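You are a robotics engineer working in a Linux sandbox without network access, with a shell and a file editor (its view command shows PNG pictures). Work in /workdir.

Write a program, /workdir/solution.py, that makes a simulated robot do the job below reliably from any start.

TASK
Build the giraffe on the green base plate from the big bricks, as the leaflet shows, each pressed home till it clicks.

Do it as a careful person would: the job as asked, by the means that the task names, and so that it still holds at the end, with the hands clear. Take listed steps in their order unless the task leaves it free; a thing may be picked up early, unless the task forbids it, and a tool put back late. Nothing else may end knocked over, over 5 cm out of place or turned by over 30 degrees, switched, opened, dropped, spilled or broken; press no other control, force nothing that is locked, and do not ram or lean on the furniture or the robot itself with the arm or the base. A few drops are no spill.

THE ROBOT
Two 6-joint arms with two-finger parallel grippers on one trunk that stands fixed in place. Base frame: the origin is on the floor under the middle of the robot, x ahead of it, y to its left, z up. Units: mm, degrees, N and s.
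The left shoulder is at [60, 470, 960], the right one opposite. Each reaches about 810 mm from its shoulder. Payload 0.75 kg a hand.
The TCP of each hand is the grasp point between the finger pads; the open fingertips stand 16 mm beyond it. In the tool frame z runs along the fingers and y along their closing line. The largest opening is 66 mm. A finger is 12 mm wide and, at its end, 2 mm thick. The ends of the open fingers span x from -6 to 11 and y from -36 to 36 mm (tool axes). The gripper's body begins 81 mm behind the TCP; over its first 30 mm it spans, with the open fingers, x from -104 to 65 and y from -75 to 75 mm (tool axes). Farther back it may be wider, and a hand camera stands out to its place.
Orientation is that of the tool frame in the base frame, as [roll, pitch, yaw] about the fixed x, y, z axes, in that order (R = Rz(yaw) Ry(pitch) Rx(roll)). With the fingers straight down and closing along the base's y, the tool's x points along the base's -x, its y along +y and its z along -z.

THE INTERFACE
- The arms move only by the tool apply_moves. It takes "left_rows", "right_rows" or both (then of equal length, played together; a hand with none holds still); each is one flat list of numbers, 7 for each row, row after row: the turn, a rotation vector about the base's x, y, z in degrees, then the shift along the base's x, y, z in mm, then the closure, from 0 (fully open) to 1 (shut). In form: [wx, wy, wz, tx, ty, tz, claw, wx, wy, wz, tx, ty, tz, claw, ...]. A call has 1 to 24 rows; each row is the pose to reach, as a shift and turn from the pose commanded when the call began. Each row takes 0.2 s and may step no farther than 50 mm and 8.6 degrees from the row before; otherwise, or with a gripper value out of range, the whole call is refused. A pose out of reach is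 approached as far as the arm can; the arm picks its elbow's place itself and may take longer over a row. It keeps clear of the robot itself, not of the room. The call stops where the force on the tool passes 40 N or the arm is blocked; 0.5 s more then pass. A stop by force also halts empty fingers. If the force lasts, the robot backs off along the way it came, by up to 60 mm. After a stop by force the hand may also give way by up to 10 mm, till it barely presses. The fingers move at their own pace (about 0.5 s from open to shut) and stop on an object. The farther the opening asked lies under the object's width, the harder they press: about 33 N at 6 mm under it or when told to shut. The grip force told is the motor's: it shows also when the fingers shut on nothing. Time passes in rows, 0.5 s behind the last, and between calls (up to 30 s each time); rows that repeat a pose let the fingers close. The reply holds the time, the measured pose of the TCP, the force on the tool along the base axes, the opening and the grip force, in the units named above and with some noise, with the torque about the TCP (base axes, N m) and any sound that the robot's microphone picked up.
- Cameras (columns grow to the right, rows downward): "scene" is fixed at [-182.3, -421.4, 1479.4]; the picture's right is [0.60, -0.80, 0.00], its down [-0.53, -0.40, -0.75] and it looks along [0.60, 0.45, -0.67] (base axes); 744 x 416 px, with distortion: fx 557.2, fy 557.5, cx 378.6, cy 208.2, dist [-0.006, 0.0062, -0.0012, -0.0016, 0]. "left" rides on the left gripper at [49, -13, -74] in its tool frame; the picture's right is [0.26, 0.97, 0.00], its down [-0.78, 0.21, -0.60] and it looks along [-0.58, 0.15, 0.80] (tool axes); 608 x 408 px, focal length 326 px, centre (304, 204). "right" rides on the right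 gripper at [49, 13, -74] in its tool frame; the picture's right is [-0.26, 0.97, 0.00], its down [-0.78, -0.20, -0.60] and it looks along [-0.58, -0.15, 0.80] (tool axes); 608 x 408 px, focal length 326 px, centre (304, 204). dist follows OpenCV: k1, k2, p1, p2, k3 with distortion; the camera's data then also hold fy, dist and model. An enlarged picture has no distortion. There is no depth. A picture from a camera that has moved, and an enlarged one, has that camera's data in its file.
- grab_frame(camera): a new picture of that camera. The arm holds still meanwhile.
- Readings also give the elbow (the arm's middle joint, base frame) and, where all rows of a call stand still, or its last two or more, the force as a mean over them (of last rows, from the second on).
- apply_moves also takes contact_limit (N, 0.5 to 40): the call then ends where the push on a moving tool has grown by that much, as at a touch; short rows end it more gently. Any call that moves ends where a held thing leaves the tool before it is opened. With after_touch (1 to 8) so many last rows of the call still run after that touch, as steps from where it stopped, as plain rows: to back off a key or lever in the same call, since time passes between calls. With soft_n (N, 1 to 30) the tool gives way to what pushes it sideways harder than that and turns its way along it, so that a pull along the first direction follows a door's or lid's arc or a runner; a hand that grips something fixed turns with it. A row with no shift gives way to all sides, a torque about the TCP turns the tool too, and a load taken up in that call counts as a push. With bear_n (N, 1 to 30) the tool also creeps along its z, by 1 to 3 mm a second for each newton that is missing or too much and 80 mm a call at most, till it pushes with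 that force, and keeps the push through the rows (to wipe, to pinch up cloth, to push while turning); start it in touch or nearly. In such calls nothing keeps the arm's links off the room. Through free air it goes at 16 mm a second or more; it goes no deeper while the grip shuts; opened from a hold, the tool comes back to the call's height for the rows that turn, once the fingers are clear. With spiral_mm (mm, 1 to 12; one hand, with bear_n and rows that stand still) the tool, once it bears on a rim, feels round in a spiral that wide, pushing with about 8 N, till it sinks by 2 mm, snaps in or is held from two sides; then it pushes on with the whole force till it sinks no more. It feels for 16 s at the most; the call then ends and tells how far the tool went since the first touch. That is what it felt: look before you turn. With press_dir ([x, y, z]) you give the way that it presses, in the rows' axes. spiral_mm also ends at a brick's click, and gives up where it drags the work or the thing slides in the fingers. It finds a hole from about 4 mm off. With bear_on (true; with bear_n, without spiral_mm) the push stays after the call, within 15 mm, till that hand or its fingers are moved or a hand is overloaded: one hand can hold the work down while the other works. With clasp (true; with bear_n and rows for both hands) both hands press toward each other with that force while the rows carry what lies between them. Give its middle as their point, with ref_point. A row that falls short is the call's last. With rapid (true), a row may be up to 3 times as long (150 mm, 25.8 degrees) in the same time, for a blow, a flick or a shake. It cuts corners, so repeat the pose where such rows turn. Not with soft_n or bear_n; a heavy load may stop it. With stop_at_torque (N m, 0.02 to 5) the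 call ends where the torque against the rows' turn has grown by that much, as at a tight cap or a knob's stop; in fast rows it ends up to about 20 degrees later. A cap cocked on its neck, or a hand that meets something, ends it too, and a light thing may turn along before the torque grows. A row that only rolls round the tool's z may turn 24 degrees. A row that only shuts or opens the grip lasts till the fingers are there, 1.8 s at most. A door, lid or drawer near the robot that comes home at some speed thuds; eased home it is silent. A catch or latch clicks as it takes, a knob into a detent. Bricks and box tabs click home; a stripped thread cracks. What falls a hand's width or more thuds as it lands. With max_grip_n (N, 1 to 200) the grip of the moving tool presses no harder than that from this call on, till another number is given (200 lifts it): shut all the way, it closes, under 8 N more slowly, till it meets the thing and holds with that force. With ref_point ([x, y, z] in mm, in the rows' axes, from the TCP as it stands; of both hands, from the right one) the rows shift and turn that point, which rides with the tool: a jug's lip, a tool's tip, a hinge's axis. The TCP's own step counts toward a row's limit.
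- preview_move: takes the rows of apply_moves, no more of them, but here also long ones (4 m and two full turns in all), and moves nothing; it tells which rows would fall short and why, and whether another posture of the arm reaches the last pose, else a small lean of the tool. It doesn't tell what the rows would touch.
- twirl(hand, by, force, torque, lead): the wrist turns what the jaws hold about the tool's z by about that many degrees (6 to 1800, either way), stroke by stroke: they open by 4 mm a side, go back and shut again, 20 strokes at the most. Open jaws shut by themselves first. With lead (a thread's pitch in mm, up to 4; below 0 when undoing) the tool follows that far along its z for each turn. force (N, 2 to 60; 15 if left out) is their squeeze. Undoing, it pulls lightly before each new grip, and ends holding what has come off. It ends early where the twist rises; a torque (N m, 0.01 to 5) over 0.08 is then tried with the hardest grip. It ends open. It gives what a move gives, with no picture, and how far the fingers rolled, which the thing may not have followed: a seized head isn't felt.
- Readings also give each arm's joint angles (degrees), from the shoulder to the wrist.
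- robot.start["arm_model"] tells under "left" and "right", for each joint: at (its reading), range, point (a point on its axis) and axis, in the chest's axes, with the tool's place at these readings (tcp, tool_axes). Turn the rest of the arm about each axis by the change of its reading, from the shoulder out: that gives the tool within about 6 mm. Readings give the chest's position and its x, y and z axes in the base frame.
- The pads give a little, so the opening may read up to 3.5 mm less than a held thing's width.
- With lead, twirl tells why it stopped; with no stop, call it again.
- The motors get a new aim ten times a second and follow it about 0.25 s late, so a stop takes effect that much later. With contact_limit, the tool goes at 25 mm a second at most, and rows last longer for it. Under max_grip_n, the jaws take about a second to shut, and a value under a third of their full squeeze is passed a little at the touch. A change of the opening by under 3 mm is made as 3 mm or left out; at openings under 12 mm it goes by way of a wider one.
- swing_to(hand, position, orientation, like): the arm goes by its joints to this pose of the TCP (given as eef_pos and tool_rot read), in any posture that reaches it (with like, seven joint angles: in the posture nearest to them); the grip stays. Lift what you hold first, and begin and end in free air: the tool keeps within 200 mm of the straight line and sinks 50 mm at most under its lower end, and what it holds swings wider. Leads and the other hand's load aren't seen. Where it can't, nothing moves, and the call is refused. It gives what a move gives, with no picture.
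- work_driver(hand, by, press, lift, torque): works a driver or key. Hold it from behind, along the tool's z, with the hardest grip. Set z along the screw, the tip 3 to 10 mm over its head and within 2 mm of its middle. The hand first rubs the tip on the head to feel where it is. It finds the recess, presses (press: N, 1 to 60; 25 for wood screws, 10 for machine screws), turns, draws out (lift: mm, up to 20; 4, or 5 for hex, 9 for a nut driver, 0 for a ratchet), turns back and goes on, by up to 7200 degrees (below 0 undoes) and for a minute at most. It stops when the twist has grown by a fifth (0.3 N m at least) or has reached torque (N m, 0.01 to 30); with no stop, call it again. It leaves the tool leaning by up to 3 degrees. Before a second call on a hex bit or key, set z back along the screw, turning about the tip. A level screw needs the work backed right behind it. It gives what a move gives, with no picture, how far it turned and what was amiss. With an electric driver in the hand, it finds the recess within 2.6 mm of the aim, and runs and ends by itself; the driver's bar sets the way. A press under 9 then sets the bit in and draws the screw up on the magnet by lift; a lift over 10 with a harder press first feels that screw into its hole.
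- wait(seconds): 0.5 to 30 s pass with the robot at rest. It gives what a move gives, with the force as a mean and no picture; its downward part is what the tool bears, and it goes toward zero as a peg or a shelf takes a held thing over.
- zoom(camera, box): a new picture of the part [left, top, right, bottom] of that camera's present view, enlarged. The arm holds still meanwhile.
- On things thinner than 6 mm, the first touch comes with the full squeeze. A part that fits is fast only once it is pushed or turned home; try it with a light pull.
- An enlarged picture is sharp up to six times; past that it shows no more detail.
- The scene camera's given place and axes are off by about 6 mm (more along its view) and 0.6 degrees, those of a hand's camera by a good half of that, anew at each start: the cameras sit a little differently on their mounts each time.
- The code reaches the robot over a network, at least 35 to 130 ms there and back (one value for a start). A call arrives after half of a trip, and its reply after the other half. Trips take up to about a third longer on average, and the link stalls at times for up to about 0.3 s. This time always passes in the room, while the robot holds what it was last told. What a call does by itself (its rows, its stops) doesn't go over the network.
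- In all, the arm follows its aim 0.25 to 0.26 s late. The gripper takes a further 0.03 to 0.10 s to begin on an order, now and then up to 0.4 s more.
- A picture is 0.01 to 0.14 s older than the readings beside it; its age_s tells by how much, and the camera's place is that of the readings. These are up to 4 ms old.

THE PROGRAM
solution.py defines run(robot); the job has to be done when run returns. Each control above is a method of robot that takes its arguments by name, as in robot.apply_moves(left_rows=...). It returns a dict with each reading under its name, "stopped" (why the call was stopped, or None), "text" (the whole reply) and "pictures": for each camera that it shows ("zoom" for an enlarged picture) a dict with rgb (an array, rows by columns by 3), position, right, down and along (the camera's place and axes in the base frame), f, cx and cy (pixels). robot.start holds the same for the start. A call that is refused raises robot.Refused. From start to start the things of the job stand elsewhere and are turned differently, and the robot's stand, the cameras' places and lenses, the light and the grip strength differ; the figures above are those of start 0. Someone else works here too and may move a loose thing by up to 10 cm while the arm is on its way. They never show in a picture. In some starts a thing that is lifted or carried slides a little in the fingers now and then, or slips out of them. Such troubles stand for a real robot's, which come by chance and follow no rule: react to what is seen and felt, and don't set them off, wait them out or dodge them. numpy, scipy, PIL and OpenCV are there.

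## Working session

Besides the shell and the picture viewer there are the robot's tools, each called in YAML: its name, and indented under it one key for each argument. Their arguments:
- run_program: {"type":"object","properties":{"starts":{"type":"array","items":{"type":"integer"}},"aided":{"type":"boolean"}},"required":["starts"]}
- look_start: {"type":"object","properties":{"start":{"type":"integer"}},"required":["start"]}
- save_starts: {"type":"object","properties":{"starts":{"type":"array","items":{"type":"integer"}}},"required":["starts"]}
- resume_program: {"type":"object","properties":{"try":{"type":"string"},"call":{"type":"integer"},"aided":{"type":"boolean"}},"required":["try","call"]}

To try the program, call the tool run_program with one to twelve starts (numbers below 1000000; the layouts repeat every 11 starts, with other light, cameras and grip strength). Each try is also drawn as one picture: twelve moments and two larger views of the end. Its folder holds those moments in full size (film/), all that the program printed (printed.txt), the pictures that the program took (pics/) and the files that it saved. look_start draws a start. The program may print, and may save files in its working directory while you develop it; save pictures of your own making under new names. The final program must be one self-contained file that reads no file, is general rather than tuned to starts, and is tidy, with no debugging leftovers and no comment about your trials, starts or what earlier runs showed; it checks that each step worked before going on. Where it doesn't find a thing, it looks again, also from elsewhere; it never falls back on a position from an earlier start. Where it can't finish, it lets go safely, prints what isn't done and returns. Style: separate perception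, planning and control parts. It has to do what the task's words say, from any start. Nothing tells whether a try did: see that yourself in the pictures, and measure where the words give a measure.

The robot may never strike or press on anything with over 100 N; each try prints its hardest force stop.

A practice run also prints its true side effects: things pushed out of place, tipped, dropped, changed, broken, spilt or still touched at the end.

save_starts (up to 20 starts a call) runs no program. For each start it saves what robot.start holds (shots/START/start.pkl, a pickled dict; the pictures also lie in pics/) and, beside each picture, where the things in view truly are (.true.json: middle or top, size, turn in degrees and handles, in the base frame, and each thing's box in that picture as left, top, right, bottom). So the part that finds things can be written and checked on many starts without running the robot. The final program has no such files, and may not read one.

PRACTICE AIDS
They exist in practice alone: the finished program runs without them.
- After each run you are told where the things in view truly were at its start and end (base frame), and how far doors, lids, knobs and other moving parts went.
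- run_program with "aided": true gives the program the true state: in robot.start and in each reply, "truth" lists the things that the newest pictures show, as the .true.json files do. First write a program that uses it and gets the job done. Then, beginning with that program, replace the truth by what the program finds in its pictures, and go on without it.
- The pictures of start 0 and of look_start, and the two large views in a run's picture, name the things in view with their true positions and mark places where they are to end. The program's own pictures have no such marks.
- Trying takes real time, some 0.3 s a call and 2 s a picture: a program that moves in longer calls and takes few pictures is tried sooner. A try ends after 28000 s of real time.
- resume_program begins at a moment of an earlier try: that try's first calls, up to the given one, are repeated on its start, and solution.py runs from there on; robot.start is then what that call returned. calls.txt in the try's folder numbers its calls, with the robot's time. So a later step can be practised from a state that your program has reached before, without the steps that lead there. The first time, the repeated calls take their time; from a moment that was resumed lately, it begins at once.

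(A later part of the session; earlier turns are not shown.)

```bash
cd /workdir && cat src/d_find.py src/f_kin.py src/g_map.py src/h_eye.py
```

```text
# ---------------------------------------------------------------- perception: colours, outlines and fingers

TIP_DEPTH = 16.0
PAD_MIDDLE = 3.5

Blob = collections.namedtuple("Blob", "colour mask rim centre area whole")
Outline = collections.namedtuple("Outline", "pose overlap in_sight")


def colour_masks(view):
    """Pixels of each brick colour, judged against the white of the table."""
    image = cv2.GaussianBlur(view.rgb.astype(np.float32), (0, 0), 1.0) + 4
    value = image.max(2)
    pale = (image.min(2) > 0.75 * value) & (value >= np.percentile(value, 60)) & ~view.blocked
    white = np.median(image[pale], 0) if pale.sum() > 200 else np.full(3, 180.0)
    red, green, blue = np.moveaxis(image / white, 2, 0)
    depth = 1 - blue / red
    hue = (green - blue) / np.maximum(red - blue, 1e-3)
    warm = (depth > 0.2) & (hue > 0.12) & (hue < 0.85) & (red > 0.1)
    brown = warm & (hue < 0.55) & (depth < 0.6) & (red < 0.62)
    masks = {"green": (green > 1.3 * red) & (green > 1.15 * blue) & (green > 0.1), "brown": brown,
             "orange": warm & (hue < 0.5) & (depth > 0.45) & ~brown,
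             "yellow": warm & (hue >= 0.5) & (depth > 0.5) & ~brown}
    kernel = np.ones((3, 3), np.uint8)
    return {name: cv2.morphologyEx(cv2.morphologyEx((mask & ~view.blocked).astype(np.uint8), cv2.MORPH_CLOSE, kernel),
                                   cv2.MORPH_OPEN, kernel) for name, mask in masks.items()}


def find_blobs(view, masks, smallest=120):
    """Patches of one colour; the rim holds the points of the outline where nothing hides the patch."""
    blobs, hidden = [], view.blocked.copy()
    hidden[[0, -1], :] = hidden[:, [0, -1]] = True
    for colour, mask in masks.items():
        covering = hidden | (colour == "green") * (masks["yellow"] | masks["orange"] | masks["brown"]).astype(bool)
        covering = cv2.dilate(covering.astype(np.uint8), np.ones((7, 7), np.uint8))
        for contour in cv2.findContours(mask, cv2.RETR_EXTERNAL, cv2.CHAIN_APPROX_NONE)[0]:
            area = cv2.contourArea(contour)
            points = contour[:, 0]
            free = covering[points[:, 1], points[:, 0]] == 0
            if area < smallest or free.sum() < 20:
                continue
            filled = cv2.drawContours(np.zeros_like(mask), [contour], 0, 1, -1).astype(bool)
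            rim = points[free][::max(1, free.sum() // 70)].astype(float)
            blobs.append(Blob(colour, filled, rim, np.argwhere(filled).mean(0)[::-1], area, free.mean() > 0.97))
    return blobs


def silhouette(view, points):
    return cv2.convexHull(view.project(points).astype(np.float32))[:, 0].astype(float)


def fill(view, polygon):
    corners = np.round(np.clip(polygon, -5000, 5000) * 8).astype(np.int32)
    return cv2.fillConvexPoly(np.zeros(view.blocked.shape, np.uint8), corners, 1, shift=3).astype(bool)


def outside(polygon, pixels):
    """How far each pixel lies outside a convex polygon (below zero inside)."""
    sides = np.roll(polygon, -1, 0) - polygon
    normals = sides[:, ::-1] * [1, -1] / (np.linalg.norm(sides, axis=1, keepdims=True) + 1e-9)
    return (pixels @ normals.T - (polygon * normals).sum(1)).max(1)


def ground_point(view, camera, pixel, height):
    """Where the ray through a pixel meets a level plane, or None."""
    ray = camera[:3, :3] @ view.rays(pixel)
    return camera[:3, 3] + ray * (height - camera[2, 3]) / ray[2] if ray[2] < -0.2 else None


def fit_outline(view, camera, shape, blob, table, leeway, guesses=None):
    """The upright pose of a part whose silhouette best matches a blob; leeway is the doubt of its height."""
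    middle = ground_point(view, camera, blob.centre, table + shape.height / 2)
    if middle is None:
        return Outline(None, 0.0, 0.0)
    back, scale = inverse(camera), view.f / norm(middle - camera[:3, 3])
    if guesses is None:
        guesses = [(*middle[:2], yaw) for yaw in np.arange(0, min(shape.period, 360), 30.0)]

    def misses(x):
        polygon = silhouette(view, carry(back @ level(*x), shape.hull))
        return (outside(polygon, blob.rim) + 0.5) / scale

    best = Outline(None, 0.0, 0.0)
    for x, y, yaw in guesses:
        first = state = np.array([x, y, table, yaw])
        prior = np.diag(1 / np.square([30.0, 30.0, leeway / 4, 60.0]))
        for width in np.geomspace(shape.radius / 2, 1.0, 8):
            now = misses(state)
            jacobian = np.array([misses(state + 0.3 * step) - now for step in np.eye(4)]).T / 0.3
            trust = 1 / (1 + (now / width) ** 2)
            state = state - np.linalg.solve(jacobian.T @ (jacobian * trust[:, None]) + prior,
                                            jacobian.T @ (trust * now) + prior @ (state - first))
        polygon = silhouette(view, carry(back @ level(*state), shape.hull))
        drawn = fill(view, polygon) & ~view.blocked
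        overlap = (drawn & blob.mask).sum() / (drawn | blob.mask).sum()
        if overlap > best.overlap:
            best = Outline(level(*state), float(overlap), drawn.sum() / cv2.contourArea(polygon.astype(np.float32)))
    return best


def finger_edges(gap, length):
    """For each finger, the edges that outline its end in the tool's frame: tip, near side and far side."""
    for side in (-1, 1):
        near, far, back = (np.array([x, side * (gap / 2 + y), TIP_DEPTH]) for x, y in ((-0.9, 0), (9, 0), (9, 1.8)))
        yield [(near, far), (near, near + length * np.array([-0.35, side * 0.094, -1])),
               (back, back + length * np.array([0.2, side * 0.445, -1]))]


def finger_mask(view, mount, gap):
    """The part of a hand camera's picture that the fingers may cover."""
    mask = np.zeros_like(view.blocked)
    for _, near, far in finger_edges(gap, 30.0):
        ends = view.project(carry(inverse(mount), [*near, *far])).reshape(2, 2, 2)
        mask |= fill(view, cv2.convexHull(np.vstack([ends[:, 0], ends[:, 0] + 8 * (ends[:, 1] - ends[:, 0])])
                                          .astype(np.float32))[:, 0])
    size = 2 * round(view.f / 80) + 1
    return cv2.dilate(mask.astype(np.uint8), np.ones((size, size), np.uint8)).astype(bool)


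def find_mount(views, mount, gap):
    """The camera's true place on the hand, from where the open fingers stand in several pictures."""
    bright = np.max([view.rgb.max(2) for view in views], 0).astype(np.float32)
    bright = np.clip(bright, 0, np.percentile(bright, 60))
    points, inward = [], []
    for edges in finger_edges(gap, 28.0):
        middle = np.mean([edges[1][1], edges[2][1], *edges[0]], 0)
        for (start, end), count in zip(edges, (8, 12, 12)):
            points += [(start + t * (end - start), start + (t + 0.01) * (end - start), middle)
                       for t in np.linspace(0.15, 0.85, count)]
    here, ahead, middle = np.moveaxis(carry(inverse(mount), points), 1, 0)
    along = views[0].project(ahead) - views[0].project(here)
    inward = along[:, ::-1] * [-1, 1] / np.linalg.norm(along, axis=1, keepdims=True)
    inward *= np.sign(((views[0].project(middle) - views[0].project(here)) * inward).sum(1, keepdims=True))
    best = np.zeros(3)
    for step, blur in ((2.0, 3.0), (0.5, 1.2), (0.12, 1.0)):
        image = cv2.GaussianBlur(bright, (0, 0), blur)
        shifts = best + step * np.array(list(itertools.product(range(-6, 7), repeat=3)))
        pixels = views[0].project(here[None] - (shifts @ mount[:3, :3])[:, None])
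        best = shifts[np.argmax((sample(image, pixels - blur * inward) - sample(image, pixels + blur * inward)).mean(1))]
    return frame(mount[:3, :3], mount[:3, 3] + best)
# ---------------------------------------------------------------- planning: the arms' kinematics

class Chain:
    """Kinematics of one arm's six joints, from the model that the robot gives."""

    def __init__(self, start, hand):
        model = start["arm_model"][hand]
        chest = frame(np.array(start["chest axes"], float).T, start["chest position"])
        self.used = [i for i, axis in enumerate(model["axis"]) if norm(axis) > 0.5]
        self.rest = np.array(model["at"], float)[self.used]
        self.limits = np.array(model["range"], float)[self.used]
        self.points = carry(chest, np.array(model["point"])[self.used])
        axes = np.array(model["axis"], float)[self.used] @ chest[:3, :3].T
        self.axes = axes / np.linalg.norm(axes, axis=1, keepdims=True)
        u, _, vt = np.linalg.svd(np.array(model["tool_axes"], float).T)
        self.tool = chest @ frame(u @ vt, model["tcp"])
        self.shoulder, elbow, wrist = self.points[1], self.points[2], self.points[4]
        self.upper, self.fore = norm(elbow - self.shoulder), norm(wrist - elbow)
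        self.hand = norm(self.tool[:3, 3] - wrist)
        self.rest_bearing = heading(wrist - self.shoulder)
        self.rest_slopes = self._slopes(wrist)

    def _slopes(self, wrist):
        """Angles of upper arm and forearm from the vertical, elbow up, or None out of reach."""
        line = wrist - self.shoulder
        span = norm(line)
        if not abs(self.upper - self.fore) + 50 < span < self.upper + self.fore - 0.5:
            return None
        slope = math.atan2(norm(line[:2]), line[2])
        lift = math.acos((self.upper ** 2 + span ** 2 - self.fore ** 2) / (2 * self.upper * span))
        drop = math.acos((self.fore ** 2 + span ** 2 - self.upper ** 2) / (2 * self.fore * span))
        return np.degrees([slope - lift, slope + drop])

    def links(self, q):
        """The motion of each link from the model's posture."""
        turns = Rotation.from_rotvec(self.axes * (q - self.rest)[:, None], degrees=True).as_matrix()
        T, out = np.eye(4), []
        for R, point in zip(turns, self.points):
            T = T @ frame(R, point - R @ point)
            out.append(T)
        return out

    def forward(self, q):
        return self.links(q)[-1] @ self.tool

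    def jacobian(self, q):
        """Shift (mm) and turn (degrees) of the TCP for one degree of each joint."""
        links = self.links(q)
        tcp = (links[-1] @ self.tool)[:3, 3]
        axes = np.array([T[:3, :3] @ axis for T, axis in zip(links, self.axes)])
        points = np.array([carry(T, point) for T, point in zip(links, self.points)])
        return np.vstack([np.radians(np.cross(axes, tcp - points)).T, axes.T])

    def refine(self, q, T, rounds=3, damping=1e-6):
        for _ in range(rounds):
            J = self.jacobian(q)
            q = q + np.linalg.solve(J.T @ J + damping * np.eye(6), J.T @ difference(T, self.forward(q)))
        return q

    def solve(self, T):
        """Joint angles for a pose of the TCP (elbow up, wrist bent down), or None."""
        wrist = T[:3, 3] - self.hand * T[:3, 2]
        slopes = self._slopes(wrist)
        if slopes is None:
            return None
        q = self.rest.copy()
        q[0] += self.axes[0, 2] * wrap(heading(wrist - self.shoulder) - self.rest_bearing)
        upper, fore = slopes - self.rest_slopes
        q[1:3] += upper, fore - upper
        R = self.links(q)[2][:3, :3]
        roll, bend = R @ self.axes[3], R @ self.axes[4]
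        rest_z, z = R @ self.tool[:3, 2], T[:3, 2]
        outward = roll * np.sign(self.axes[3] @ (self.points[4] - self.points[2]))
        normal = np.cross(outward, z)
        q[3] += math.degrees(math.atan2(np.cross(bend, normal) @ roll, bend @ normal))
        q[4] += math.degrees(math.acos(np.clip(outward @ z, -1, 1)) - math.acos(np.clip(outward @ rest_z, -1, 1)))
        x = self.forward(q)[:3, 0]
        spin = math.degrees(math.atan2(np.cross(x, T[:3, 0]) @ z, x @ T[:3, 0]))
        q[5] = wrap(q[5] + spin * np.sign(self.axes[5] @ self.tool[:3, 2]))
        return q

def tool_pose(readings, hand):
    turn = Rotation.from_euler("xyz", readings[hand + "_tool_rot"], degrees=True)
    return frame(turn.as_matrix(), readings[hand + "_eef_pos"])


# ---------------------------------------------------------------- perception: the map

TABLE_GUESS = 750.0
JOINT_DOUBT = np.array([1.0, 1.0, 1.5, 3.0, 3.0, 4.0])
JOINT_DRIFT = np.array([0.04, 0.04, 0.05, 0.1, 0.1, 0.1])
MOUNT_DOUBT = np.array([0.7, 0.7, 1.0, 0.3, 0.3, 0.3])


class Map:
    """A Kalman filter over the table's height, the arms' reading errors and the places of the parts."""

    def __init__(self, chains, mounts):
        self.chains, self.mounts = chains, dict(mounts)
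        self.mean, self.spread, self.slots = np.zeros(0), np.zeros((0, 0)), {}
        self.reset("table", [TABLE_GUESS], [40.0])
        for hand in chains:
            self.reset(hand, np.zeros(12), np.concatenate([JOINT_DOUBT, MOUNT_DOUBT]))

    def reset(self, key, values, doubts):
        """Set some entries anew, free of all the others."""
        if key not in self.slots:
            self.slots[key] = len(self.mean) + np.arange(len(values))
            self.mean, self.spread = np.pad(self.mean, (0, len(values))), np.pad(self.spread, (0, len(values)))
        slot = self.slots[key]
        self.spread[slot, :] = self.spread[:, slot] = 0
        self.mean[slot], self.spread[slot, slot] = values, np.square(doubts)

    def loosen(self, key, doubts):
        slot = self.slots[key][:len(doubts)]
        self.spread[slot, slot] += np.square(doubts)

    def put(self, part, pose, doubts=(40.0, 40.0, 30.0)):
        self.reset(part, [pose[0, 3], pose[1, 3], heading(pose[:, 0])], doubts)

    @property
    def table(self):
        return self.mean[0]

    @property
    def table_doubt(self):
        return math.sqrt(self.spread[0, 0])

    def offsets(self, hand):
        """What has to be added to the joints' readings."""
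        return self.mean[self.slots[hand][:6]]

    def mount(self, hand):
        return nudge(self.mounts[hand], self.mean[self.slots[hand][6:]])

    def camera(self, hand, joints):
        return self.chains[hand].forward(joints + self.offsets(hand)) @ self.mount(hand)

    def pose(self, part):
        x, y, yaw = self.mean[self.slots[part]]
        return level(x, y, self.table, yaw)

    def weigh(self, hand, joints, part, fit):
        """What a part's pose as fitted in a hand camera's picture would change, and how surprising it is."""
        slot = np.concatenate([self.slots["table"], self.slots[hand], self.slots[part]])

        def predict(x):
            camera = self.chains[hand].forward(joints + x[1:7]) @ nudge(self.mounts[hand], x[7:13])
            return inverse(camera) @ level(x[13], x[14], x[0], x[15])

        turn = heading((inverse(predict(self.mean[slot])) @ fit.pose)[:, 0])
        seen = fit.pose @ level(0, 0, 0, wrap(turn, part.period) - turn)
        noise = 6 * np.linalg.inv(fit.information) + np.diag(np.repeat([0.4, 0.15], 3) ** 2)
        change = np.zeros(len(self.mean))
        for _ in range(2):
            x = (self.mean + change)[slot]
            expected = predict(x)
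            jacobian = np.zeros((6, len(self.mean)))
            jacobian[:, slot] = np.array([difference(predict(x + 0.1 * e), expected) for e in np.eye(16)]).T / 0.1
            miss = difference(seen, expected) + jacobian @ change
            total = jacobian @ self.spread @ jacobian.T + noise
            surprise = math.sqrt(miss @ np.linalg.solve(total, miss) / 6)
            total += noise * max(0.0, surprise ** 2 / 2 - 1)
            gain = np.linalg.solve(total, jacobian @ self.spread).T
            change = gain @ miss
        self.miss = miss  #dbg
        return surprise, change, gain @ total @ gain.T

    def observe(self, hand, joints, part, fit, limit):
        """Take in a fitted pose unless it is more surprising than the limit."""
        surprise, change, certainty = self.weigh(hand, joints, part, fit)
        self.surprise = surprise  #dbg
        if surprise < limit:
            self.mean, self.spread = self.mean + change, self.spread - certainty
        return surprise < limit

# ---------------------------------------------------------------- perception: the hand cameras and the site

GOOD_FIT = 0.62
SHARP_SCALE = 1.7


class Part:
    """One thing on the table; the base plate's model also holds what is built on it."""

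    def __init__(self, shape):
        self.shape, self.model, self.period = shape, model_of(shape), shape.period


class Load:
    """A part in a hand, with its pose in the tool's frame."""

    def __init__(self, hand, shape, hold):
        self.hand, self.shape, self.hold = hand, shape, hold


class Site:
    """What is known of the parts: those on the table (the last seen last), those built and the one in a hand."""

    def __init__(self, world):
        self.world, self.base = world, Part(BASE)
        self.parts, self.built, self.load = [], [], None
        self.footprints = np.zeros((0, 2))

    @property
    def loose(self):
        return [part for part in self.parts if part is not self.base]

    def missing(self):
        """How many parts of each shape are still to be found."""
        wanted = collections.Counter([BASE] + [step.shape for step in LEAFLET[len(self.built):]])
        wanted.subtract([part.shape for part in self.parts] + ([self.load.shape] if self.load else []))
        return wanted

    def solids(self, but=None):
        return [(shape, self.world.pose(part) @ T) for part in self.parts if part is not but
                for shape, T in part.model.parts]

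    def add(self, part):
        """Take a part for true, and drop older sightings that cannot be true as well."""
        place = self.world.pose(part)[:3, 3]
        self.parts = [other for other in self.parts if other is not part and (
            BASE in (part.shape, other.shape) or norm(self.world.pose(other)[:3, 3] - place) > 26)] + [part]
        if self.missing()[part.shape] < 0:
            self.forget(next(other for other in self.parts if other.shape is part.shape))

    def forget(self, part):
        self.parts = [other for other in self.parts if other is not part]

    def attach(self, step):
        self.built.append(step)
        self.base.model = Model([(BASE, np.eye(4))] + [(done.shape, done.slot) for done in self.built])
        self.base.period = 360.0

    def note_ground(self):
        """Where parts stand there is table, and between them nothing else stands."""
        for part in self.parts:
            self.footprints = np.vstack([self.footprints, carry(self.world.pose(part), part.shape.foot)[:, :2]])
        if len(self.footprints):
            self.footprints = cv2.convexHull(self.footprints.astype(np.float32))[:, 0].astype(float)


class Shot:
    """A hand camera's picture with the joints' readings that belong to it."""

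    def __init__(self, picture, hand, joints, gap, world):
        self.view, self.hand, self.joints, self.world = View(picture), hand, joints, world
        self.view.blocked = finger_mask(self.view, world.mount(hand), gap)

    @property
    def camera(self):
        return self.world.camera(self.hand, self.joints)

    def masks(self):
        return colour_masks(self.view)

    def cover(self, solids):
        """The pixels that some solids, posed in the camera's frame, take up."""
        mask = np.zeros_like(self.view.blocked)
        for shape, T in solids:
            points = carry(T, shape.hull)
            if points[:, 2].min() > 10:
                mask |= fill(self.view, silhouette(self.view, points))
        return mask

    def in_camera(self, solids):
        back = inverse(self.camera)
        return [(shape, back @ T) for shape, T in solids]


class Eye:
    """Takes pictures with one hand's camera."""

    def __init__(self, arm, world):
        self.arm, self.world = arm, world
        self.lens = View(arm.link.robot.start["pictures"][arm.hand])

    def shot(self, points=None):
        """A picture; enlarged about some points of the camera's frame if they are given."""
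        arm, size = self.arm, np.array([self.lens.width, self.lens.height])
        share = 1.0
        if points is not None:
            pixels = self.lens.project(points).clip(0, size)
            share = max(((pixels.max(0) - pixels.min(0) + 40) / size).max(), 0.25)
        if share > 0.9:
            picture = arm.link.call("grab_frame", camera=arm.hand)["pictures"][arm.hand]
        else:
            corner = ((pixels.max(0) + pixels.min(0) - share * size) / 2).clip(0, size * (1 - share))
            box = [int(value) for value in (*corner, *(corner + share * size))]
            picture = arm.link.call("zoom", camera=arm.hand, box=box)["pictures"]["zoom"]
        return Shot(picture, arm.hand, arm.joints, arm.read("finger_gap"), self.world)
```

```bash
cd /workdir && cat src/i_scout.py src/j_plan.py
```

```text
# ---------------------------------------------------------------- perception: finding and measuring parts

class Scout:
    """Keeps the site's map true to what the hand cameras show."""

    def __init__(self, site):
        self.site, self.world = site, site.world

    def sweep(self, eye, near=None):
        """Enter the parts in sight (or only those near a place), forget those that are gone; returns those seen."""
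        shot, site, seen = eye.shot(), self.site, []
        self.world.loosen(shot.hand, JOINT_DRIFT)
        if site.load and site.load.hand == shot.hand:
            held = shot.cover([(site.load.shape, inverse(self.world.mount(shot.hand)) @ site.load.hold)])
            shot.view.blocked |= cv2.dilate(held.astype(np.uint8), np.ones((15, 15), np.uint8)).astype(bool)
        blobs = find_blobs(shot.view, shot.masks)
        for blob in sorted(blobs, key=lambda blob: (blob.colour != "green", -blob.area)):
            place = ground_point(shot.view, shot.camera, blob.centre, self.world.table + BRICK_HEIGHT / 2)
            if place is not None and (near is None or norm(place[:2] - near[:2]) < 70):
                seen.append(self.examine(eye, shot, blob))
        for part in site.parts:
            if part not in seen and self.is_gone(shot, part):
                log("gone", part.shape.name, self.world.pose(part)[:2, 3])  #dbg
                site.forget(part)
        return seen

    def is_gone(self, shot, part):
        own = shot.cover(shot.in_camera([(part.shape, self.world.pose(part))]))
        clear = own & ~shot.view.blocked & ~shot.cover(shot.in_camera(self.site.solids(but=part)))
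        distance = norm(self.world.pose(part)[:3, 3] - shot.camera[:3, 3])
        enough = 2 * part.shape.half.prod() * (shot.view.f / distance) ** 2
        return clear.sum() > enough and shot.masks[part.shape.colour][clear].mean() < 0.15

    def outlines(self, shot, blob):
        """The shapes that a patch may show, each with its outline."""
        site, view = self.site, shot.view
        if site.base in site.parts and blob.colour != "green":
            built = shot.cover(shot.in_camera([(s, self.world.pose(site.base) @ T) for s, T in site.base.model.parts[1:]]))
            if built[blob.mask].mean() > 0.5:
                return []
        guesses = {shape: None for shape in SHAPES if shape.colour == blob.colour and (blob.whole or shape is BASE)}
        for part in [] if guesses else site.loose:
            pose = self.world.pose(part)
            if part.shape.colour == blob.colour and shot.cover(shot.in_camera([(part.shape, pose)]))[blob.mask].mean() > 0.3:
                guesses[part.shape] = [(*pose[:2, 3], heading(pose[:, 0]))]
        leeway = 8 + 2 * self.world.table_doubt
        found = [(shape, fit_outline(view, shot.camera, shape, blob, self.world.table, leeway, guess))
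                 for shape, guess in guesses.items()]
        return [(shape, outline) for shape, outline in found if outline.overlap > 0.6 and outline.in_sight > 0.55]

    def examine(self, eye, shot, blob):
        """Find out which part a patch shows and enter it in the map."""
        outlines = self.outlines(shot, blob)
        if not outlines:
            return None
        back, close = inverse(shot.camera), shot
        points = np.vstack([carry(back @ outline.pose, shape.hull) for shape, outline in outlines])
        if shot.view.f / points[:, 2].mean() < SHARP_SCALE:
            close = eye.shot(points)
        middle = outlines[0][1].pose[:3, 3]
        others = shot.in_camera([(s, T) for s, T in self.site.solids() if 26 < norm(T[:2, 3] - middle[:2]) < 130
                                 and blob.colour != "green"])
        fits = []
        for shape, outline in outlines:
            model = self.site.base.model if shape is BASE else model_of(shape)
            turns = (0, 90, 180, 270) if shape.sloped else (0, 180) if len(model.parts) > 1 else (0,)
            for turn in turns:
                guess = outline.pose @ level(0, 0, 0, turn)
                fit = fit_model(close.view, model, back @ guess, others=others)
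                unturned = len(model.parts) > 1 and guess[:, 0] @ self.world.pose(self.site.base)[:, 0] > 0
                fits.append((fit.score + 0.3 * outline.overlap + 0.03 * unturned, shape, fit))
        log("examine", blob.colour, middle[:2].round(), [(s.name[-8:], round(f.score, 2), round((m - f.score) / 0.3, 2)) for m, s, f in fits])  #dbg
        for _, shape, fit in sorted(fits, key=lambda entry: -entry[0]):
            part = self.enter(close, shape, fit) if fit.score > GOOD_FIT else None
            if part:
                dump(close, [(part.model, fit.pose, others)])  #dbg
                return part
        dump(close, [], "no")  #dbg
        return None

    def enter(self, shot, shape, fit):
        """Match a fit with a known part, or else make a new one of it, if it stands upright on the table."""
        site, world, pose = self.site, self.world, shot.camera @ fit.pose
        known = [part for part in site.parts if part.shape is shape and norm(world.pose(part)[:2, 3] - pose[:2, 3]) < 45]
        part = next((part for part in known if world.observe(shot.hand, shot.joints, part, fit, 2.5)), None)
        if part is None:
            part = Part(shape)
            part.period = site.base.period if shape is BASE else shape.period
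            world.put(part, pose)
            if not world.observe(shot.hand, shot.joints, part, fit, 4.0):
                log("  refused", shape.name, round(world.surprise, 1), world.miss)  #dbg
                return None
            if shape is BASE:
                world.slots[site.base], part = world.slots.pop(part), site.base
        log("  entered", shape.name, part in known, round(world.surprise, 1), world.mean[world.slots[part]], truth(shape, pose))  #dbg
        site.add(part)
        return part

    def in_hand(self, shot, load):
        """Measure how a part lies in the fingers; returns its pose in the camera's frame, or None."""
        mount = self.world.mount(load.hand)
        best = fit_model(shot.view, model_of(load.shape), inverse(mount) @ load.hold, (3.0, 1.5), (3.0, 3.0))
        for x, z, turn in itertools.product((0, -6, 6), (0, 6), (0, -10, 10)):
            if best.score > GOOD_FIT + 0.12:
                break
            guess = nudge(load.hold, np.array([x, 0, z, 0, turn, 0]))
            fit = fit_model(shot.view, model_of(load.shape), inverse(mount) @ guess, (4.0, 2.0), (5.0, 6.0))
            best = max(best, fit, key=lambda fit: fit.score)
        if best.score < GOOD_FIT:
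            dump(shot, [], "hand")  #dbg
            return None
        log(f"  in hand {best.score:.2f}", (mount @ best.pose)[:3, 3], "moved", difference(mount @ best.pose, load.hold))  #dbg
        load.hold = mount @ best.pose
        return best.pose

    def base_behind(self, shot, shape, pose):
        """Measure the base plate, about where it was, behind a part posed in the camera's frame."""
        base, world = self.site.base, self.world
        fit = fit_model(shot.view, base.model, inverse(shot.camera) @ world.pose(base), others=[(shape, pose)])
        if fit.score < GOOD_FIT:
            log("  base fit", fit.score); dump(shot, [], "base")  #dbg
            return None
        solids = [(s, fit.pose @ T) for s, T in base.model.parts]
        free = ~shot.view.blocked & ~shot.cover(solids[1:] + [(shape, pose)])
        drawn, green = shot.cover(solids[:1]) & free, shot.masks["green"].astype(bool) & free
        around = cv2.dilate(drawn.astype(np.uint8), np.ones((61, 61), np.uint8)).astype(bool)
        overlap = (drawn & green).sum() / max(1, (drawn | green & around).sum())
        world.loosen(base, [1.5, 1.5, 1.0])
        world.loosen(shot.hand, JOINT_DRIFT)
        dump(shot, [(model_of(shape), pose, ()), (base.model, fit.pose, [(shape, pose)])])  #dbg
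        if overlap < 0.8:
            log("  base overlap", overlap)  #dbg
            return None
        world.observe(shot.hand, shot.joints, base, fit, 6.0)
        log(f"  base {fit.score:.2f} overlap {overlap:.2f} s {world.surprise:.1f}", world.mean[world.slots[base]])  #dbg
        return fit.pose

# ---------------------------------------------------------------- planning: grasps, places and ways

OPENING = 66.0
FINGER_PLAY = 14.0
TALLEST_THING = 240.0
SAFE_OVERHANG = 52.0
LEANS = (0, 15, 24, 32, 40)
SHOULDER_LIMIT = 66.0
PRESS_RESERVE = 2.5
STRAIGHTEST_ELBOW = 22.0

Grasp = collections.namedtuple("Grasp", "cost hand turn hold gap key")
Rake = collections.namedtuple("Rake", "hand touch shift")


@functools.lru_cache(None)
def hand_points(hand, gap):
    """Points on the outside of a gripper in its tool's frame: fingers, rail, cameras and wrist."""
    points = []
    for back in (0, 6, 12, 20, 30, 42, 56, 70):
        xs = np.linspace(max(-0.9 - 0.35 * back, -22), min(9 + 0.2 * back, 24), 3)
        ys = gap / 2 + np.array([0, 2 + min(0.445 * back, 26)])
        points += itertools.product(xs, [*ys, *-ys], [TIP_DEPTH - back])
    side = -13 if hand == "left" else 13
    points += itertools.product((-28, 3, 34), np.linspace(-75, 75, 9), (-75, -105))
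    points += itertools.product((42, 62), (side - 11, side + 11), (-64, -86))
    points += itertools.product(np.linspace(-104, -44, 4), (-26, 0, 26), (-81, -111, -140))
    points += itertools.product((-35, 0, 35), (-35, 0, 35), (-130, -160, -190, -220))
    return np.array(points, float)


def clearance(points, solids):
    return min((float(shape.distance(carry(inverse(T), points)).min()) for shape, T in solids), default=100.0)


def excess(value, limit):
    return max(0.0, value - limit)


class Planner:
    """Decides which hand takes what, how, and by which way. Nothing is known of the room beside the parts, so the
    grippers are kept as far as can be over the ground between the parts."""

    def __init__(self, site):
        self.site, self.world, self.chains = site, site.world, site.world.chains
        self.failures = collections.Counter()

    def joints(self, hand, T, reserve=0.0):
        """The joints' readings at a true pose, or None if it is not well within reach."""
        chain = self.chains[hand]
        q = chain.solve(T)
        if q is None:
            return None
        q = q - self.world.offsets(hand)
        inside = (q > chain.limits[:, 0] + 8).all() and (q < chain.limits[:, 1] - [8, 0, 8, 8, 8, 8]).all()
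        return q if inside and q[1] < SHOULDER_LIMIT - reserve and q[2] > STRAIGHTEST_ELBOW + reserve else None

    def bearing(self, hand, place):
        return heading(place - self.chains[hand].shoulder)

    def overhang(self, points):
        """How far the points that are low enough to meet something lie outside the known ground."""
        low = points[points[:, 2] < self.world.table + TALLEST_THING]
        if not len(low):
            return 0.0
        return float(outside(self.site.footprints, low[:, :2]).max()) if len(self.site.footprints) else 1000.0

    def risk(self, hand, T, gap, solids, least=1.5):
        """A cost for the gripper's standing at a pose, or None where it would touch something."""
        points = carry(T, hand_points(hand, round(gap)))
        room = clearance(points, solids)
        if room < least or points[points[:, 2] > T[2, 3] + 5, 2].min() < self.world.table + 1:
            return None
        return 8 * excess(8, room) + 2 * excess(self.overhang(points), SAFE_OVERHANG)

    def grasps(self, hand, shape, pose, solids, upright=False):
        """The ways for a hand to take a part, best first; upright ones only if it is to be built in."""
        found = []
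        if norm(pose[:2, 3] - self.chains[hand].shoulder[:2]) > (610 if upright else 730):
            return found
        for turn, lean in itertools.product((0, 90, 180, 270), (0,) if upright else LEANS):
            gap = shape.width(turn) + FINGER_PLAY
            if gap > OPENING or turn % 180 and shape.period > 90 and (upright or shape.sloped):
                continue
            tool = pointing_down(turn, lean)
            lowest = carry(tool, [(9, 0, TIP_DEPTH), (-0.9, 0, TIP_DEPTH)])[:, 2].min()
            pad = carry(tool, (PAD_MIDDLE, 0, TIP_DEPTH - 5))
            tool[:3, 3] = -pad[0], -pad[1], (1.5 if shape.height < BRICK_HEIGHT else 4.0 if lean else 6.0) - lowest
            T = pose @ tool
            if self.joints(hand, T) is None or self.joints(hand, raised(T, 45)) is None:
                continue
            risk, key = self.risk(hand, T, gap, solids), (hand, shape, *np.round(T[:2, 3] / 15), round(T[0, 0]), round(T[1, 0]), lean)
            if risk is not None:
                cost = risk + lean + 10 * (gap > 50) + 60 * self.failures[key]
                found.append(Grasp(cost, hand, turn, inverse(tool), gap, key))
        return sorted(found, key=lambda grasp: grasp.cost)

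    def seating(self, hand, step, hold, base, reserve=PRESS_RESERVE):
        """The best (cost, turn) for pressing a held part onto its place, or None."""
        earlier = LEAFLET[:[other is step for other in LEAFLET].index(True)]
        solids = [(BASE, base)] + [(other.shape, base @ other.slot) for other in earlier]
        found = []
        for turn in np.arange(0, 360, step.shape.period):
            T = base @ step.slot @ level(0, 0, 0, turn) @ inverse(hold)
            q = self.joints(hand, T, reserve)
            if q is None or tilt_of(T) < 168 or self.joints(hand, raised(T, 28)) is None:
                continue
            risk = self.risk(hand, T, 2 * step.shape.half[1] + FINGER_PLAY, solids, 0.3)
            if risk is not None and abs(hold[1, 1]) + (step.shape.period == 90) > 0.8:
                found.append((risk + 0.05 * abs(q[5]) + 2 * excess(35, q[2]), turn))
        return min(found, default=None)

    def builders(self, step, base, reserve=PRESS_RESERVE):
        """The (hand, turn) of the upright grasps with which a step's place can be reached."""
        turns = np.arange(0, step.shape.period, 180)
        ways = [(hand, turn) for hand in self.chains for turn in turns
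                if self.seating(hand, step, inverse(level(0, 0, 22) @ pointing_down(turn)), base, reserve)]
        return [(hand, turn + more) for hand, turn in ways for more in np.arange(0, 360, step.shape.period)]

    def finished(self, base, count=len(LEAFLET)):
        """The solids that the steps still to come, up to a count, will add."""
        return [(step.shape, base @ step.slot) for step in LEAFLET[len(self.site.built):count]]

    def direct_grasps(self, shape, pose, solids, builders):
        return [grasp for hand in dict(builders) for grasp in self.grasps(hand, shape, pose, solids, upright=True)
                if (hand, grasp.turn) in builders]

    def moves_needed(self, shape, pose, solids, builders):
        """How often a part at a pose has to be set down before it can be built in (3: no hand can take it), and a cost."""
        for count in range(3):
            hands = [hand for hand in self.chains if (hand in dict(builders)) == (count == 1)]
            grasps = ([grasp for hand in hands for grasp in self.grasps(hand, shape, pose, solids)] if count
                      else self.direct_grasps(shape, pose, solids, builders))
            if grasps:
                return count, min(grasp.cost for grasp in grasps)
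        return 3, 0.0

    def resting_place(self, hand, shape, hold, start, solids, builders, worst):
        """A free pose on the table from which the part needs the fewest moves, worst at the most, or None."""
        ground = self.site.footprints
        front = np.c_[np.full(len(ground), ground[:, 0].min()), ground[:, 1].clip(None, ground[:, 1].max() - 120)]
        ground = cv2.convexHull(np.vstack([ground, front]).astype(np.float32))[:, 0].astype(float)
        grid = np.array(list(itertools.product(*(np.arange(low, high, 12.0) for low, high in zip(ground.min(0), ground.max(0))))))
        grid = np.c_[grid, np.full(len(grid), self.world.table + 2)][outside(ground, grid) < -18]
        room = np.min([s.distance(carry(inverse(T), grid)) for s, T in solids], 0) - shape.half[1]
        reach = np.min([np.linalg.norm((grid - self.chains[h].shoulder)[:, :2], axis=1) for h in dict(builders) or self.chains], 0)
        own = np.linalg.norm((grid - self.chains[hand].shoulder)[:, :2], axis=1)
        cost = 0.15 * np.linalg.norm(grid - start, axis=1) + 3 * (35 - room).clip(0) + 2 * (reach - 565).clip(0)
        tool_yaw, best = heading(-inverse(hold)[:3, 0]), (math.inf, None)
        span = 600 + 200 * math.sin(math.radians(180 - tilt_of(hold)))
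        for index in [i for i in np.argsort(cost) if room[i] > 14 and own[i] < span][:250]:
            if cost[index] > best[0]:
                break
            for swing in (0, -30, 30, -60, 60, -90, 90, -135, 135):
                pose = level(*grid[index, :2], self.world.table, self.bearing(hand, grid[index]) + swing - tool_yaw)
                T = pose @ inverse(hold)
                if self.joints(hand, T, 0.5) is None or self.joints(hand, raised(T, 45)) is None:
                    continue
                risk = self.risk(hand, T, shape.width(tool_yaw) + FINGER_PLAY, solids, 4.0)
                if risk is None or clearance(carry(pose, shape.foot) + [0, 0, 2], solids) < 12:
                    continue
                moves, effort = self.moves_needed(shape, pose, solids, builders)
                total = cost[index] + 0.5 * risk + 0.5 * effort + 400 * moves + 0.1 * abs(swing)
                if moves <= worst and total < best[0]:
                    best = total, pose
        return best[1]

    def base_shift(self, reserve):
        """The least shift of the base plate that brings all places within reach, with the parts in its way."""
        base, steps = self.world.pose(self.site.base), LEAFLET[len(self.site.built):]
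        if all(self.builders(step, base, reserve) for step in steps):
            return np.zeros(3), []
        best = math.inf, (np.zeros(3), [])
        for hand, swing in itertools.product(self.chains, (0, -25, 25, -50, 50)):
            for length in np.arange(8, min(best[0], 260), 8):
                shift = -length * towards(self.bearing(hand, base[:3, 3]) + swing)
                goal = frame(base[:3, :3], base[:3, 3] + shift)
                if all(self.builders(step, goal, PRESS_RESERVE + 2.5) for step in steps):
                    in_way = [part for part in self.site.loose if clearance(
                        carry(self.world.pose(part), part.shape.foot) + [0, 0, 2], self.swept(shift)) < 7]
                    cost = length + 25 * len(in_way) + 3 * excess(self.overhang(carry(goal, BASE.foot)), 25)
                    best = min(best, (cost, (shift, in_way)), key=lambda entry: entry[0])
                    break
        return best[1]

    def swept(self, shift):
        base = self.world.pose(self.site.base)
        return [(BASE, frame(base[:3, :3], base[:3, 3] + share * shift)) for share in (0.33, 0.67, 1.0)]

    def rake(self, part, shift=None):
        """How shut fingertips can draw a part over the table: by a shift, or else toward the nearer shoulder."""
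        pose, shape, best = self.world.pose(part), part.shape, (math.inf, None)
        lanes = itertools.product((-48, -16, 16, 48), (-32, 32)) if shape is BASE else [(6 * shape.sloped, 0)]
        solids = [(s, T) for s, T in self.site.solids() if norm(T[:3, 3] - pose[:3, 3]) > 1]
        for (x, y), hand, lean, swing in itertools.product(lanes, self.chains, (*LEANS, 46), (0, -35, 35)):
            spot = carry(pose, (x, y, shape.height))
            bearing = self.bearing(hand, spot)
            pull = -30 * towards(bearing) if shift is None else shift
            tool = pointing_down(bearing + swing, lean)
            tool[:3, 3] = spot - carry(tool, (PAD_MIDDLE + 2.5 * (lean > 0), 0, TIP_DEPTH))
            tool[2, 3] += spot[2] - carry(tool, (9, 0, TIP_DEPTH))[2]
            if any(self.joints(hand, T) is None for T in (raised(tool, -3), raised(tool, 30), nudge(tool, np.r_[pull, 0, 0, 0]))):
                continue
            risk = self.risk(hand, tool, 0, solids, 5.0)
            if risk is not None:
                cost = risk + lean + 0.2 * abs(swing) + 0.5 * abs(np.cross(spot - pose[:3, 3], pull)[2]) / norm(pull)
                best = min(best, (cost, Rake(hand, tool, pull)), key=lambda entry: entry[0])
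        return best[1]

    def viewpoint(self, hand, place, height, swing=0.0):
        """A safe pose, about this high over the table, that shows a place of the table clear of the fingers."""
        mount = self.world.mount(hand)
        ray = mount[:3, :3] @ [0.0, -0.33, 1.0]
        for lean, yaw in itertools.product((0, 15, 30, 42), (swing, swing + self.bearing(hand, place))):
            T = pointing_down(yaw, lean)
            eye, down = carry(T, mount[:3, 3]), T[:3, :3] @ ray
            T[:3, 3] = np.append(place[:2], self.world.table) - eye + down * (height + eye[2]) / down[2]
            if self.joints(hand, T, 2.0) is not None and self.risk(hand, T, OPENING, self.site.solids(), 20.0) == 0:
                return T
        return None

    def route(self, hand, start, goal, gap):
        """Joint angles to pass from one pose to another, as low as is clear of everything."""
        chain, offsets, load, solids = self.chains[hand], self.world.offsets(hand), self.site.load, self.site.solids()
        points = hand_points(hand, round(gap))
        if load and load.hand == hand:
            points = np.vstack([points, carry(load.hold, load.shape.foot)])
        ends = [carry(T, points) for T in (start, goal)]
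        room = min(15.0, *(clearance(end, solids) - 1 for end in ends))
        overhang = max(SAFE_OVERHANG, *map(self.overhang, ends)) + 3
        middle = self.site.footprints.mean(0) if len(self.site.footprints) else goal[:2, 3]
        lowest, best = min(start[2, 3], goal[2, 3]), (math.inf, None)
        for lift, inward in itertools.product((0, 20, 45, 75, 110, 150, 200, 260), (0, 50, 100)):
            if lift + inward > best[0]:
                continue
            first, last = (raised(T, max(0, lowest + lift - T[2, 3])) for T in (start, goal))
            vias = [first, last]
            if inward:
                vias[1:1] = [nudge(T, np.r_[inward * towards(heading(middle - T[:2, 3])), 0, 0, 0]) for T in (first, last)]
            way = [chain.solve(T) for T in (start, *vias, goal)]
            if any(q is None or q[2] < STRAIGHTEST_ELBOW - 8 or q[1] > SHOULDER_LIMIT + 2 for q in way[1:-1]):
                continue
            passed = [carry(chain.forward(a + share * (b - a)), points) for a, b in zip(way, way[1:])
                      for share in np.linspace(0, 1, 2 + int(np.abs(b - a) @ [0.5, 0.5, 0.4, 0.2, 0.2, 0.1]))]
            passed = np.vstack(passed)
            cost = (lift + inward + 60 * excess(room, clearance(passed, solids))
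                    + 15 * excess(self.overhang(passed), overhang))
            best = min(best, (cost, [q - offsets for q in way[1:]]), key=lambda entry: entry[0])
        log("  route", hand, round(best[0]))  #dbg
        return best[1]
```

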